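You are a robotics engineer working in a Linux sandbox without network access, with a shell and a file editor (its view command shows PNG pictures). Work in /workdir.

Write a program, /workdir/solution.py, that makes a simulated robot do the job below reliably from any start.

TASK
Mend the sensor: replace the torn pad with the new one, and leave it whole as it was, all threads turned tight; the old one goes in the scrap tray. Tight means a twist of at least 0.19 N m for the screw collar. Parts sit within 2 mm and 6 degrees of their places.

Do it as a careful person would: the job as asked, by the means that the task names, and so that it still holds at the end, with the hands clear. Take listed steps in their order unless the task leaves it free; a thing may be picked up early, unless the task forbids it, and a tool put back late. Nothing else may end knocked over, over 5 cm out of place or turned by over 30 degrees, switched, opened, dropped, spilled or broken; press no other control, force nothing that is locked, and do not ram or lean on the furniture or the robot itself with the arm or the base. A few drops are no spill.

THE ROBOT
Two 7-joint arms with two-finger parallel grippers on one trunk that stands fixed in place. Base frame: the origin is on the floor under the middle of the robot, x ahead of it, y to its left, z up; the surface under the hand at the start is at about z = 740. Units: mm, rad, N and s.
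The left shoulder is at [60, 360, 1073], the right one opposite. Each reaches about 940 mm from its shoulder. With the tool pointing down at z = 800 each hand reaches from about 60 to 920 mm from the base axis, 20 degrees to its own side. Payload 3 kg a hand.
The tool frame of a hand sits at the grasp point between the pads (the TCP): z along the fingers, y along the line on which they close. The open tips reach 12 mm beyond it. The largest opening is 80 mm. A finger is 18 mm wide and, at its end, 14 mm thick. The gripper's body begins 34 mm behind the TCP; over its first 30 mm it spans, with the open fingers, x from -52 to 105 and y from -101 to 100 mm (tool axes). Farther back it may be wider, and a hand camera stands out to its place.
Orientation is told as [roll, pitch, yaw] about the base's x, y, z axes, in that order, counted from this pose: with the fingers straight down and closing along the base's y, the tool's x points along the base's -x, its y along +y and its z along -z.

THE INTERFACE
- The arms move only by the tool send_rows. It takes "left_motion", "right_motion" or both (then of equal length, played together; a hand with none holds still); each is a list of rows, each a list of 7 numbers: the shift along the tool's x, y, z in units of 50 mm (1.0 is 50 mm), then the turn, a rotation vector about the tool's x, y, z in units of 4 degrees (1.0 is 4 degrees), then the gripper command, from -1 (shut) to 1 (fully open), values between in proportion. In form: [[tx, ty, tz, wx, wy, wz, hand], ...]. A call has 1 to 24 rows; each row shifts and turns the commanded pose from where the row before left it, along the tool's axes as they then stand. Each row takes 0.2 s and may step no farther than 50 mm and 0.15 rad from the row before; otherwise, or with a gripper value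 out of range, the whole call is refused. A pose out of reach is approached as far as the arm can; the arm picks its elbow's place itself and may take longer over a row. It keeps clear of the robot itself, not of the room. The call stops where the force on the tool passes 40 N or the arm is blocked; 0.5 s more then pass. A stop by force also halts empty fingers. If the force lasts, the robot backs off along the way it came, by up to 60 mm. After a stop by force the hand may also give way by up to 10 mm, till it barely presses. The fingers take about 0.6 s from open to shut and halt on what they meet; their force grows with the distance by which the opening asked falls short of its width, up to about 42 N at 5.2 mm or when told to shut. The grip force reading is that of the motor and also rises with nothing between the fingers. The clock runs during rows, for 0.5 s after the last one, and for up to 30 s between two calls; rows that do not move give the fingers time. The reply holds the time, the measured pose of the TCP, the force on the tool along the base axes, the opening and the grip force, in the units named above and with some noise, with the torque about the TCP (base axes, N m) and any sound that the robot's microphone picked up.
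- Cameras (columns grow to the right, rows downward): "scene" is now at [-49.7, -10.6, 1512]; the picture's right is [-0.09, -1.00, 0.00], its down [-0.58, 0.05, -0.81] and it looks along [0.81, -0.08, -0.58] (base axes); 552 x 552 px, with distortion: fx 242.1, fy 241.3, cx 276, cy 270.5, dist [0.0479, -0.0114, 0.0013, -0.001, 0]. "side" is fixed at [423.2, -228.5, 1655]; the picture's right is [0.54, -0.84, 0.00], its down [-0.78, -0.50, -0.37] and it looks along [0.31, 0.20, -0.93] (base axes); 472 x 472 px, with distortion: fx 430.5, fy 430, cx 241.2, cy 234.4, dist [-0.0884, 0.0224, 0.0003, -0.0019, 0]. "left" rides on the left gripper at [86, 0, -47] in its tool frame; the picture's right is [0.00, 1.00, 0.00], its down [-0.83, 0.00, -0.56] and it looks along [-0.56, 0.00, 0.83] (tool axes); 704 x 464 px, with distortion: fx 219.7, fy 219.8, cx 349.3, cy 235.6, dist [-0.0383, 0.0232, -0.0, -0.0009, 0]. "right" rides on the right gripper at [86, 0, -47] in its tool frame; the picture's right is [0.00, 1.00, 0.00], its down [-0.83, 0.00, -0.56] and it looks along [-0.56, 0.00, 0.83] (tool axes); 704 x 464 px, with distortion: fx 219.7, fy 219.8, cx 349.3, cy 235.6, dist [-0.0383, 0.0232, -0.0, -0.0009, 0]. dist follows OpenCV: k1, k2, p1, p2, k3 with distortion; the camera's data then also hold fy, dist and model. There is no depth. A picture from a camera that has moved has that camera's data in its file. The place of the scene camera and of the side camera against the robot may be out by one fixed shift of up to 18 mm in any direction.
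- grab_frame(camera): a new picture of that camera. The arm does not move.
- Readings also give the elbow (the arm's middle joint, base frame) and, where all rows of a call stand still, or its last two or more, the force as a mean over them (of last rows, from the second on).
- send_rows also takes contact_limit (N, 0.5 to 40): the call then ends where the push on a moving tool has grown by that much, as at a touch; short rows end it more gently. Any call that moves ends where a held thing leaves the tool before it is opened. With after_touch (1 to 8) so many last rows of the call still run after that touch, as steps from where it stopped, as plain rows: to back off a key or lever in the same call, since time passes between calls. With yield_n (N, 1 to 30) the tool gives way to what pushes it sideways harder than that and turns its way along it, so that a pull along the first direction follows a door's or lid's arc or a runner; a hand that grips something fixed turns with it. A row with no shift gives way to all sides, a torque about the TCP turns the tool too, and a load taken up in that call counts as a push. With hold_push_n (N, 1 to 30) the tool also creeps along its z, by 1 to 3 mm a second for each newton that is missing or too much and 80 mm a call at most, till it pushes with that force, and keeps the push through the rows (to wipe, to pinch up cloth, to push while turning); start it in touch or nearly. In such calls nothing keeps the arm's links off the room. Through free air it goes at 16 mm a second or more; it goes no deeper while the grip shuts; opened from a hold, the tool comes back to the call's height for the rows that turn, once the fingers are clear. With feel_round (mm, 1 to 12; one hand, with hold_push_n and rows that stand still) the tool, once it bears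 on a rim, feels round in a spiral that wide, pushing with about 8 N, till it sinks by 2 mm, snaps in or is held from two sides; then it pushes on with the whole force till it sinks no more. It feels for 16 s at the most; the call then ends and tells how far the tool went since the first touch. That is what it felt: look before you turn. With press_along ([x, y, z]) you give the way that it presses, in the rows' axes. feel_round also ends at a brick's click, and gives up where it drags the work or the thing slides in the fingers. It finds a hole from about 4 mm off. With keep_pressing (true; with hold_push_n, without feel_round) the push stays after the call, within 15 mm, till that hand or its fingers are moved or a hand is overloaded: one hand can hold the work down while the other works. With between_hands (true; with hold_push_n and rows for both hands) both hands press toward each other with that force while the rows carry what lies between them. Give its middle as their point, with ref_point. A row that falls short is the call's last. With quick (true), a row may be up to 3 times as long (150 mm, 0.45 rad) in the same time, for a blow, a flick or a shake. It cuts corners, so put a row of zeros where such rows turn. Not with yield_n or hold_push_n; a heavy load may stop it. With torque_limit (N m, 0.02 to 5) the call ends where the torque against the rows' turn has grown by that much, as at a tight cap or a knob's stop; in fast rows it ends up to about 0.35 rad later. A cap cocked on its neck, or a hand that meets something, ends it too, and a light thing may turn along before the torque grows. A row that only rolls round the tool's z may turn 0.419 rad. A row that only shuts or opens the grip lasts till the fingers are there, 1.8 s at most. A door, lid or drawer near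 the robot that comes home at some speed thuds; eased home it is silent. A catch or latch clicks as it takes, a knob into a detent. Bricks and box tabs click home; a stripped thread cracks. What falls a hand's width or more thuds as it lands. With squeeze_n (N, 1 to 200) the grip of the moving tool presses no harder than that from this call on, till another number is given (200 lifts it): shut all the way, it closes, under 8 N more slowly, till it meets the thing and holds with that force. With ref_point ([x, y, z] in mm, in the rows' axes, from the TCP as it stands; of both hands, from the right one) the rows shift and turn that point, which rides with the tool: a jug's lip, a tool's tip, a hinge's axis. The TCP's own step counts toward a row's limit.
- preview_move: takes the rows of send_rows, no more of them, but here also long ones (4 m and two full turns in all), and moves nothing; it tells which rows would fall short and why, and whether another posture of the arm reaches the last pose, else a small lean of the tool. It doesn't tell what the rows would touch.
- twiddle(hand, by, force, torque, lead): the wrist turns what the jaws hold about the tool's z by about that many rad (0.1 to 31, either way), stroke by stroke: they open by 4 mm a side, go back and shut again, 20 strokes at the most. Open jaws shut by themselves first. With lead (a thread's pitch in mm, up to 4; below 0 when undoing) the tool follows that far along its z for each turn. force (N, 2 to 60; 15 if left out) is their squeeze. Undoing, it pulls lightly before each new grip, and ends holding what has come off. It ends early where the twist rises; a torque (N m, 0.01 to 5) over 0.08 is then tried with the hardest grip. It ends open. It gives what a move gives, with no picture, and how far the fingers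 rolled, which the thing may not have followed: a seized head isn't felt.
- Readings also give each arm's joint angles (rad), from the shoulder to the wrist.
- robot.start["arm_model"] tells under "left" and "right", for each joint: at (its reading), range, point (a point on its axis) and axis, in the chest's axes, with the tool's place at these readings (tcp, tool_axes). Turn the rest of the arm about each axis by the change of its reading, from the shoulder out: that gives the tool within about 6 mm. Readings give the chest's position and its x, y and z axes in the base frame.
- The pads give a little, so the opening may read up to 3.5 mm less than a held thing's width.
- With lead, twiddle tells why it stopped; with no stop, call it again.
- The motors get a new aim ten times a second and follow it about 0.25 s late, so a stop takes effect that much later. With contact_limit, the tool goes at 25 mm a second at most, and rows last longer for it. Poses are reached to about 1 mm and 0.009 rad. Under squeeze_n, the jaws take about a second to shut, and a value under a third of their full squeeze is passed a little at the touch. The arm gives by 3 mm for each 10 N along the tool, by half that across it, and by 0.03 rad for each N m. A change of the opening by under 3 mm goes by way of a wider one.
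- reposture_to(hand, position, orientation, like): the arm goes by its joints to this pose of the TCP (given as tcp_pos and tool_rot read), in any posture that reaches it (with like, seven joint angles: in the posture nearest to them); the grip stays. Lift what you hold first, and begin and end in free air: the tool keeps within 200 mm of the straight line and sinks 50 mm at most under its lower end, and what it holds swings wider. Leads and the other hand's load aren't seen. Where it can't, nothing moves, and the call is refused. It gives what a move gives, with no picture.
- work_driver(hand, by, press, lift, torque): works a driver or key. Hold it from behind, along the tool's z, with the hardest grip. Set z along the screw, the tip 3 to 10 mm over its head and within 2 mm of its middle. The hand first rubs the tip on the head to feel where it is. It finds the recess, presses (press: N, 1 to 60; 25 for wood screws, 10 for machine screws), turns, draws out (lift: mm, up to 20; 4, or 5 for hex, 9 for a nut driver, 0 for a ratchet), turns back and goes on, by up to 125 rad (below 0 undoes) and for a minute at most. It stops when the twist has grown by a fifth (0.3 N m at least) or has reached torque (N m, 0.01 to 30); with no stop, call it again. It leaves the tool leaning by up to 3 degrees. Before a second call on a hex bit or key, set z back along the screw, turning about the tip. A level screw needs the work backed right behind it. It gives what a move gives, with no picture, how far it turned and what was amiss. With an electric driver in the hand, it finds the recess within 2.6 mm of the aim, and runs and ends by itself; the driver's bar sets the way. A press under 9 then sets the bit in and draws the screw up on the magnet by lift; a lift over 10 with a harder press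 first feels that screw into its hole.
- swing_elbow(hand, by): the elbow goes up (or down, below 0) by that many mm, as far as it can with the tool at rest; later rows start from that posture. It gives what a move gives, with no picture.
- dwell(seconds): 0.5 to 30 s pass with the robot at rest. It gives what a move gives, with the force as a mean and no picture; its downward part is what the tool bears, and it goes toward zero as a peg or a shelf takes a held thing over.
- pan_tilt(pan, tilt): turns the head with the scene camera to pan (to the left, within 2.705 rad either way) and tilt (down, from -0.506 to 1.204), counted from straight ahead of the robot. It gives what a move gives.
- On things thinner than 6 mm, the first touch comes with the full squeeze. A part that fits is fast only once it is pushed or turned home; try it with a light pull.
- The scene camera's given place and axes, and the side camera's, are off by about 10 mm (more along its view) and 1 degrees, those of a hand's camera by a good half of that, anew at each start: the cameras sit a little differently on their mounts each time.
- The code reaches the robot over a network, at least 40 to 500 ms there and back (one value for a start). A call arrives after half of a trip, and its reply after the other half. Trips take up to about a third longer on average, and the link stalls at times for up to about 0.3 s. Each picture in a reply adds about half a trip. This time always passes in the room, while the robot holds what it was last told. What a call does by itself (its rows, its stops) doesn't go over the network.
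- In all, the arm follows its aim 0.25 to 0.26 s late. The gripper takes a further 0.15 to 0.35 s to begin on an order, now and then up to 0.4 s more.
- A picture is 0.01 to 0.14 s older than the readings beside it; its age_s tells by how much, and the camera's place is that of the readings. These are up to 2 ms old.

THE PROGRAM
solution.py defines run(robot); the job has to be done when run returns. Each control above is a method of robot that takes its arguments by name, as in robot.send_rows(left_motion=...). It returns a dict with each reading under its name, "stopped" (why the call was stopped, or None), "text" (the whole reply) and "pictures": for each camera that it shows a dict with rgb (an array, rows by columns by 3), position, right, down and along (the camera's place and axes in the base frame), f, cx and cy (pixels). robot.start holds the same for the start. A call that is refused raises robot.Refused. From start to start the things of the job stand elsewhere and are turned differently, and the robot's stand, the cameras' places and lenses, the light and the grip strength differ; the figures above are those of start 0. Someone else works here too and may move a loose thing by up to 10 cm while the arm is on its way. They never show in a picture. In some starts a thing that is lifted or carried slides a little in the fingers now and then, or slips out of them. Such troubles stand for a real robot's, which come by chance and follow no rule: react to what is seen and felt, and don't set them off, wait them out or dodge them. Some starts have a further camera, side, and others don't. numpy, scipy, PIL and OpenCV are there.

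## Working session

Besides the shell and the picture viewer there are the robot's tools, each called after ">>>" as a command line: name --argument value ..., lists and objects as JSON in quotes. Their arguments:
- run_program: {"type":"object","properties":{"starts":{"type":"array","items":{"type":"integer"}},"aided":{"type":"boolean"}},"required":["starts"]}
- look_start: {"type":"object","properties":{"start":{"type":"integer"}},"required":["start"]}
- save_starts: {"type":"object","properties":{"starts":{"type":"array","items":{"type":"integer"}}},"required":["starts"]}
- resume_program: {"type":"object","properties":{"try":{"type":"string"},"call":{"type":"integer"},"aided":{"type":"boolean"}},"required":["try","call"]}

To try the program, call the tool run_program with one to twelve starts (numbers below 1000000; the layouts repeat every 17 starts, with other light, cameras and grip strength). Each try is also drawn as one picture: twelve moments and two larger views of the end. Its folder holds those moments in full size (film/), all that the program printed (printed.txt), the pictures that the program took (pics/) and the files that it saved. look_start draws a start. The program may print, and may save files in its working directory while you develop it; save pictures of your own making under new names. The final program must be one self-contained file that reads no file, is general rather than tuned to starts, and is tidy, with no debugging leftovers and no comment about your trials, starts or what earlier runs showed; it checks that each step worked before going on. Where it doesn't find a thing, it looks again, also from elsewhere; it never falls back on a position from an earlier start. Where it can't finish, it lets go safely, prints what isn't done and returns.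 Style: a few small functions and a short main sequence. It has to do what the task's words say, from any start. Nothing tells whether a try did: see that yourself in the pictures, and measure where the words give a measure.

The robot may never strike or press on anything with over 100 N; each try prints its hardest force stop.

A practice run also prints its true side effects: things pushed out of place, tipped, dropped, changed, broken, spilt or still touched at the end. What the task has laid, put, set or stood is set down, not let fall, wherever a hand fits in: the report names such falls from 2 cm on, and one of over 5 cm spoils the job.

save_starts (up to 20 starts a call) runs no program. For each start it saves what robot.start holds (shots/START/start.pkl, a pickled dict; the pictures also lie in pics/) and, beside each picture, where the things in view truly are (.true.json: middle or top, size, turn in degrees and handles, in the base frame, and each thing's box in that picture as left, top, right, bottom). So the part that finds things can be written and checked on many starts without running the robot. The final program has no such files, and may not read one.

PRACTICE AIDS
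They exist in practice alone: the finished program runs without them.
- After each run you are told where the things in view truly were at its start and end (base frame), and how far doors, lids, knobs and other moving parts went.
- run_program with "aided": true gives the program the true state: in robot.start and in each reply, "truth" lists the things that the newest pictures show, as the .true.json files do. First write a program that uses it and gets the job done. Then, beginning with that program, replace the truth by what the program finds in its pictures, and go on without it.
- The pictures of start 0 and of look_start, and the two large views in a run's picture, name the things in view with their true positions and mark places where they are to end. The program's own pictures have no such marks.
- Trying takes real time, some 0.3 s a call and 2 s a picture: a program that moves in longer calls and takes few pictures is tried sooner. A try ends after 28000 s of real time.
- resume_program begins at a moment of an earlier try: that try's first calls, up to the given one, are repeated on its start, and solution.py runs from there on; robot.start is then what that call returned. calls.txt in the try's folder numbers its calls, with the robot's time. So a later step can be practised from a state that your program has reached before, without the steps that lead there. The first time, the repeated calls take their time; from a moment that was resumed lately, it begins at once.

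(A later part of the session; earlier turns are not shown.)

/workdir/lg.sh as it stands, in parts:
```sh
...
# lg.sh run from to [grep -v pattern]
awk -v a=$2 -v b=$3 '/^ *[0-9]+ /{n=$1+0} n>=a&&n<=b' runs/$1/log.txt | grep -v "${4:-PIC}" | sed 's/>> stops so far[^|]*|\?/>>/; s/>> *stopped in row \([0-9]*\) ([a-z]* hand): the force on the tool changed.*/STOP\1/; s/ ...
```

>>> run_program --starts '[31,32,38,39,40,41,42,43]' --aided true

```text
start 31: the program ran to its end; ended at 1713 s after 574 calls; force stops 0; side effects: ts collar on the floor; picture: runs/024_start31/film.png
truly, at the start (base frame, mm): new pad middle [673.0, -198.0, 755.0], turned -14.0 degrees; clamp ring middle [670.0, 50.0, 810.0], turned -90.0 degrees; screw collar middle [670.0, 50.0, 802.0], turned -90.0 degrees; torn pad middle [670.0, 50.0, 807.0], turned -90.0 degrees; scrap top [613.0, 233.0, 744.0], turned -116.0 degrees; scrap tray middle [613.0, 233.0, 754.0], turned -116.0 degrees; spares dish middle [552.0, -77.0, 747.0], turned -73.0 degrees; cradle bracket middle [430.0, -10.0, 760.0], turned 91.0 degrees
truly, at the end (base frame, mm): new pad middle [670.0, 50.0, 807.0], turned -15.0 degrees; clamp ring middle [669.0, 50.0, 810.0], turned -100.0 degrees; screw collar middle [-1457.0, 1348.0, 29.0], turned -57.0 degrees; torn pad middle [614.0, 232.0, 759.0], turned -90.0 degrees; scrap top [613.0, 233.0, 744.0], turned -116.0 degrees; scrap tray middle [613.0, 233.0, 754.0], turned -116.0 degrees; cradle bracket middle [430.0, -10.0, 760.0], turned 91.0 degrees; spares dish middle [550.0, -81.0, 747.0], turned -73.0 degrees; touch sensor leaflet middle [912.0, 69.0, 873.0], turned -87.0 degrees
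TEST drop new pad near
TEST ok new pad
TEST drop clamp ring near
Trouble: the clamp ring does not sit in its place.
TEST ok clamp ring
TEST drop screw collar near
Trouble: the screw collar was not found.
Trouble: the screw collar was not found.
Trouble: the screw collar was not found.
Trouble: the screw collar was not found.
Trouble: the screw collar was not found.
Trouble: the screw collar was not found.
TEST FAILED it went wrong too often

start 32: the program ran to its end; ended at 836 s after 410 calls; force stops 0; side effects: none; picture: runs/024_start32/film.png
truly, at the start (base frame, mm): new pad middle [576.0, 19.0, 755.0], turned 106.0 degrees; clamp ring middle [670.0, 0.0, 810.0], turned -90.0 degrees; screw collar middle [670.0, 0.0, 802.0], turned -90.0 degrees; torn pad middle [670.0, 0.0, 807.0], turned -90.0 degrees; scrap top [686.0, 156.0, 744.0], turned -93.0 degrees; cradle bracket middle [430.0, -60.0, 760.0], turned 91.0 degrees; spares dish middle [734.0, -176.0, 747.0], turned -67.0 degrees; scrap tray middle [686.0, 156.0, 754.0], turned -93.0 degrees
truly, at the end (base frame, mm): new pad middle [671.0, -1.0, 807.0], turned 134.0 degrees; clamp ring middle [671.0, -1.0, 810.0], turned -79.0 degrees; screw collar middle [670.0, 0.0, 802.0], turned 126.0 degrees; torn pad middle [688.0, 157.0, 759.0], turned -91.0 degrees; scrap top [686.0, 158.0, 744.0], turned -94.0 degrees; scrap tray middle [686.0, 158.0, 754.0], turned -94.0 degrees; spares dish middle [734.0, -176.0, 747.0], turned -67.0 degrees; cradle bracket middle [430.0, -60.0, 760.0], turned 91.0 degrees; touch sensor leaflet middle [973.0, 63.0, 873.0], turned -88.0 degrees
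TEST drop new pad near
TEST ok new pad
TEST drop clamp ring flip
TEST ok clamp ring
TEST drop screw collar near
TEST ok screw collar

start 38: the program ran to its end; ended at 981 s after 480 calls; force stops 0; side effects: none; picture: runs/024_start38/film.png
truly, at the start (base frame, mm): new pad middle [558.0, 93.0, 755.0], turned -40.0 degrees; clamp ring middle [670.0, 50.0, 810.0], turned -90.0 degrees; screw collar middle [670.0, 50.0, 802.0], turned -90.0 degrees; torn pad middle [670.0, 50.0, 807.0], turned -90.0 degrees; scrap top [575.0, 292.0, 744.0], turned -124.0 degrees; scrap tray middle [575.0, 292.0, 754.0], turned -124.0 degrees; spares dish middle [704.0, -110.0, 747.0], turned -89.0 degrees; touch sensor leaflet middle [860.0, 172.0, 873.0], turned -92.0 degrees; cradle bracket middle [430.0, -10.0, 760.0], turned 91.0 degrees
truly, at the end (base frame, mm): new pad middle [669.0, 50.0, 807.0], turned -39.0 degrees; clamp ring middle [669.0, 50.0, 810.0], turned 146.0 degrees; screw collar middle [670.0, 50.0, 802.0], turned 62.0 degrees; torn pad middle [577.0, 290.0, 759.0], turned -135.0 degrees; scrap top [575.0, 292.0, 744.0], turned -124.0 degrees; spares dish middle [712.0, -121.0, 747.0], turned -92.0 degrees; touch sensor leaflet middle [860.0, 172.0, 873.0], turned -92.0 degrees; cradle bracket middle [430.0, -10.0, 760.0], turned 91.0 degrees; scrap tray middle [575.0, 292.0, 754.0], turned -124.0 degrees
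Trouble: the torn pad was lost from sight.
TEST drop new pad flip
TEST ok new pad
TEST drop clamp ring near
TEST ok clamp ring
TEST drop screw collar near
TEST ok screw collar

start 39: the program ran to its end; ended at 803 s after 414 calls; force stops 0; side effects: none; picture: runs/024_start39/film.png
truly, at the start (base frame, mm): new pad middle [571.0, -419.0, 755.0], turned -170.0 degrees; clamp ring middle [720.0, -150.0, 810.0], turned -90.0 degrees; screw collar middle [720.0, -150.0, 802.0], turned -90.0 degrees; torn pad middle [720.0, -150.0, 807.0], turned -90.0 degrees; scrap top [622.0, -36.0, 744.0], turned -117.0 degrees; cradle bracket middle [480.0, -210.0, 760.0], turned 92.0 degrees; spares dish middle [670.0, -284.0, 747.0], turned -99.0 degrees; scrap tray middle [622.0, -36.0, 754.0], turned -117.0 degrees
truly, at the end (base frame, mm): new pad middle [720.0, -150.0, 807.0], turned 78.0 degrees; clamp ring middle [720.0, -151.0, 810.0], turned 93.0 degrees; screw collar middle [720.0, -150.0, 802.0], turned -84.0 degrees; torn pad middle [620.0, -34.0, 759.0], turned -90.0 degrees; scrap top [617.0, -33.0, 744.0], turned -117.0 degrees; spares dish middle [670.0, -284.0, 747.0], turned -99.0 degrees; scrap tray middle [617.0, -33.0, 754.0], turned -117.0 degrees; touch sensor leaflet middle [955.0, -171.0, 873.0], turned -105.0 degrees; cradle bracket middle [480.0, -210.0, 760.0], turned 92.0 degrees
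Trouble: the new pad is no longer where it was seen.
TEST drop new pad tilt
TEST ok new pad
TEST drop clamp ring near
TEST ok clamp ring
TEST drop screw collar near
Trouble: the other hand did not get the screw collar.
TEST ok screw collar

start 40: the program ran to its end; ended at 563 s after 236 calls; force stops 0; side effects: none; picture: runs/024_start40/film.png
truly, at the start (base frame, mm): new pad middle [791.0, -60.0, 755.0], turned -16.0 degrees; clamp ring middle [720.0, 0.0, 810.0], turned -90.0 degrees; screw collar middle [720.0, 0.0, 802.0], turned -90.0 degrees; torn pad middle [720.0, 0.0, 807.0], turned -90.0 degrees; scrap top [655.0, 165.0, 744.0], turned -104.0 degrees; spares dish middle [615.0, -193.0, 747.0], turned -70.0 degrees; scrap tray middle [655.0, 165.0, 754.0], turned -104.0 degrees; cradle bracket middle [480.0, -60.0, 760.0], turned 91.0 degrees
truly, at the end (base frame, mm): new pad middle [782.0, -53.0, 757.0], turned 169.0 degrees; clamp ring middle [519.0, 81.0, 744.0], turned -91.0 degrees; screw collar middle [595.0, 0.0, 756.0], turned -138.0 degrees; torn pad middle [657.0, 165.0, 759.0], turned -90.0 degrees; scrap top [655.0, 165.0, 744.0], turned -104.0 degrees; spares dish middle [615.0, -193.0, 747.0], turned -70.0 degrees; touch sensor leaflet middle [975.0, 54.0, 873.0], turned -80.0 degrees; cradle bracket middle [480.0, -60.0, 760.0], turned 91.0 degrees; scrap tray middle [655.0, 165.0, 754.0], turned -104.0 degrees
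TEST drop new pad near
Trouble: the gripper cannot get at the new pad.
Trouble: the gripper cannot get at the new pad.
Trouble: the gripper cannot get at the new pad.
Trouble: the gripper cannot get at the new pad.
Trouble: the gripper cannot get at the new pad.
Trouble: the gripper cannot get at the new pad.
TEST FAILED it went wrong too often

start 41: the program ran to its end; ended at 652 s after 327 calls; force stops 0; side effects: none; picture: runs/024_start41/film.png
truly, at the start (base frame, mm): new pad middle [774.0, -51.0, 755.0], turned -140.0 degrees; clamp ring middle [670.0, 50.0, 810.0], turned -90.0 degrees; screw collar middle [670.0, 50.0, 802.0], turned -90.0 degrees; torn pad middle [670.0, 50.0, 807.0], turned -90.0 degrees; scrap top [649.0, 228.0, 744.0], turned -64.0 degrees; spares dish middle [590.0, -100.0, 747.0], turned -105.0 degrees; scrap tray middle [649.0, 228.0, 754.0], turned -64.0 degrees; cradle bracket middle [430.0, -10.0, 760.0], turned 91.0 degrees
truly, at the end (base frame, mm): new pad middle [669.0, 50.0, 807.0], turned 135.0 degrees; clamp ring middle [692.0, 98.0, 752.0], turned -90.0 degrees; screw collar middle [542.0, 50.0, 756.0], turned -139.0 degrees; torn pad middle [649.0, 227.0, 759.0], turned -90.0 degrees; scrap top [649.0, 228.0, 744.0], turned -64.0 degrees; scrap tray middle [649.0, 228.0, 754.0], turned -64.0 degrees; spares dish middle [588.0, -104.0, 747.0], turned -108.0 degrees; touch sensor leaflet middle [973.0, -41.0, 873.0], turned -91.0 degrees; cradle bracket middle [430.0, -10.0, 760.0], turned 91.0 degrees
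TEST drop new pad near
TEST ok new pad
TEST drop clamp ring near
Trouble: the gripper cannot get at the clamp ring.
Trouble: the gripper cannot get at the clamp ring.
Trouble: the gripper cannot get at the clamp ring.
Trouble: the gripper cannot get at the clamp ring.
Trouble: the gripper cannot get at the clamp ring.
Trouble: the gripper cannot get at the clamp ring.
TEST FAILED it went wrong too often

start 42: the program ran to its end; ended at 604 s after 297 calls; force stops 0; side effects: none; picture: runs/024_start42/film.png
truly, at the start (base frame, mm): new pad middle [722.0, -274.0, 755.0], turned 48.0 degrees; clamp ring middle [670.0, -150.0, 810.0], turned -90.0 degrees; screw collar middle [670.0, -150.0, 802.0], turned -90.0 degrees; torn pad middle [670.0, -150.0, 807.0], turned -90.0 degrees; scrap top [653.0, 50.0, 744.0], turned -98.0 degrees; spares dish middle [607.0, -313.0, 747.0], turned -90.0 degrees; cradle bracket middle [430.0, -210.0, 760.0], turned 92.0 degrees; scrap tray middle [653.0, 50.0, 754.0], turned -98.0 degrees
truly, at the end (base frame, mm): new pad middle [763.0, -162.0, 757.0], turned 115.0 degrees; clamp ring middle [462.0, -79.0, 744.0], turned 73.0 degrees; screw collar middle [546.0, -149.0, 756.0], turned -38.0 degrees; torn pad middle [656.0, 51.0, 759.0], turned -90.0 degrees; scrap top [654.0, 51.0, 744.0], turned -98.0 degrees; touch sensor leaflet middle [893.0, -43.0, 873.0], turned -91.0 degrees; spares dish middle [607.0, -313.0, 747.0], turned -90.0 degrees; scrap tray middle [654.0, 51.0, 754.0], turned -98.0 degrees; cradle bracket middle [430.0, -210.0, 760.0], turned 92.0 degrees; roller middle [590.0, 825.0, 770.0], turned -90.0 degrees
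Trouble: stopped in row 3 (right hand): the held thing left the tool; the commanded pose is now the measured one.
Trouble: stopped in row 7 (right hand): the held thing left the tool; the commanded pose is now the measured one.
Trouble: the gripper cannot get at the clamp ring.
Trouble: the fingers met something on the way to the clamp ring.
TEST drop new pad near
Trouble: the new pad is no longer where it was seen.
Trouble: the gripper cannot get at the new pad.
Trouble: the gripper cannot get at the new pad.
Trouble: the gripper cannot get at the new pad.
Trouble: the gripper cannot get at the new pad.
Trouble: the gripper cannot get at the new pad.
TEST FAILED it went wrong too often

start 43: the program ran to its end; ended at 730 s after 396 calls; force stops 0; side effects: none; picture: runs/024_start43/film.png
truly, at the start (base frame, mm): new pad middle [548.0, -194.0, 755.0], turned -25.0 degrees; clamp ring middle [670.0, -100.0, 810.0], turned -90.0 degrees; screw collar middle [670.0, -100.0, 802.0], turned -90.0 degrees; torn pad middle [670.0, -100.0, 807.0], turned -90.0 degrees; scrap top [651.0, 51.0, 744.0], turned -94.0 degrees; scrap tray middle [651.0, 51.0, 754.0], turned -94.0 degrees; spares dish middle [654.0, -335.0, 747.0], turned -73.0 degrees; touch sensor leaflet middle [882.0, -44.0, 873.0], turned -91.0 degrees; cradle bracket middle [430.0, -160.0, 760.0], turned 91.0 degrees
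truly, at the end (base frame, mm): new pad middle [669.0, -100.0, 807.0], turned -35.0 degrees; clamp ring middle [669.0, -100.0, 810.0], turned 61.0 degrees; screw collar middle [670.0, -100.0, 802.0], turned -107.0 degrees; torn pad middle [652.0, 50.0, 759.0], turned -90.0 degrees; scrap top [651.0, 51.0, 744.0], turned -94.0 degrees; scrap tray middle [651.0, 51.0, 754.0], turned -94.0 degrees; touch sensor leaflet middle [882.0, -44.0, 873.0], turned -91.0 degrees; cradle bracket middle [430.0, -160.0, 760.0], turned 91.0 degrees; spares dish middle [654.0, -335.0, 747.0], turned -73.0 degrees
TEST drop new pad flip
Trouble: the new pad is no longer where it was seen.
TEST ok new pad
TEST drop clamp ring near
TEST ok clamp ring
TEST drop screw collar tilt
TEST ok screw collar
```

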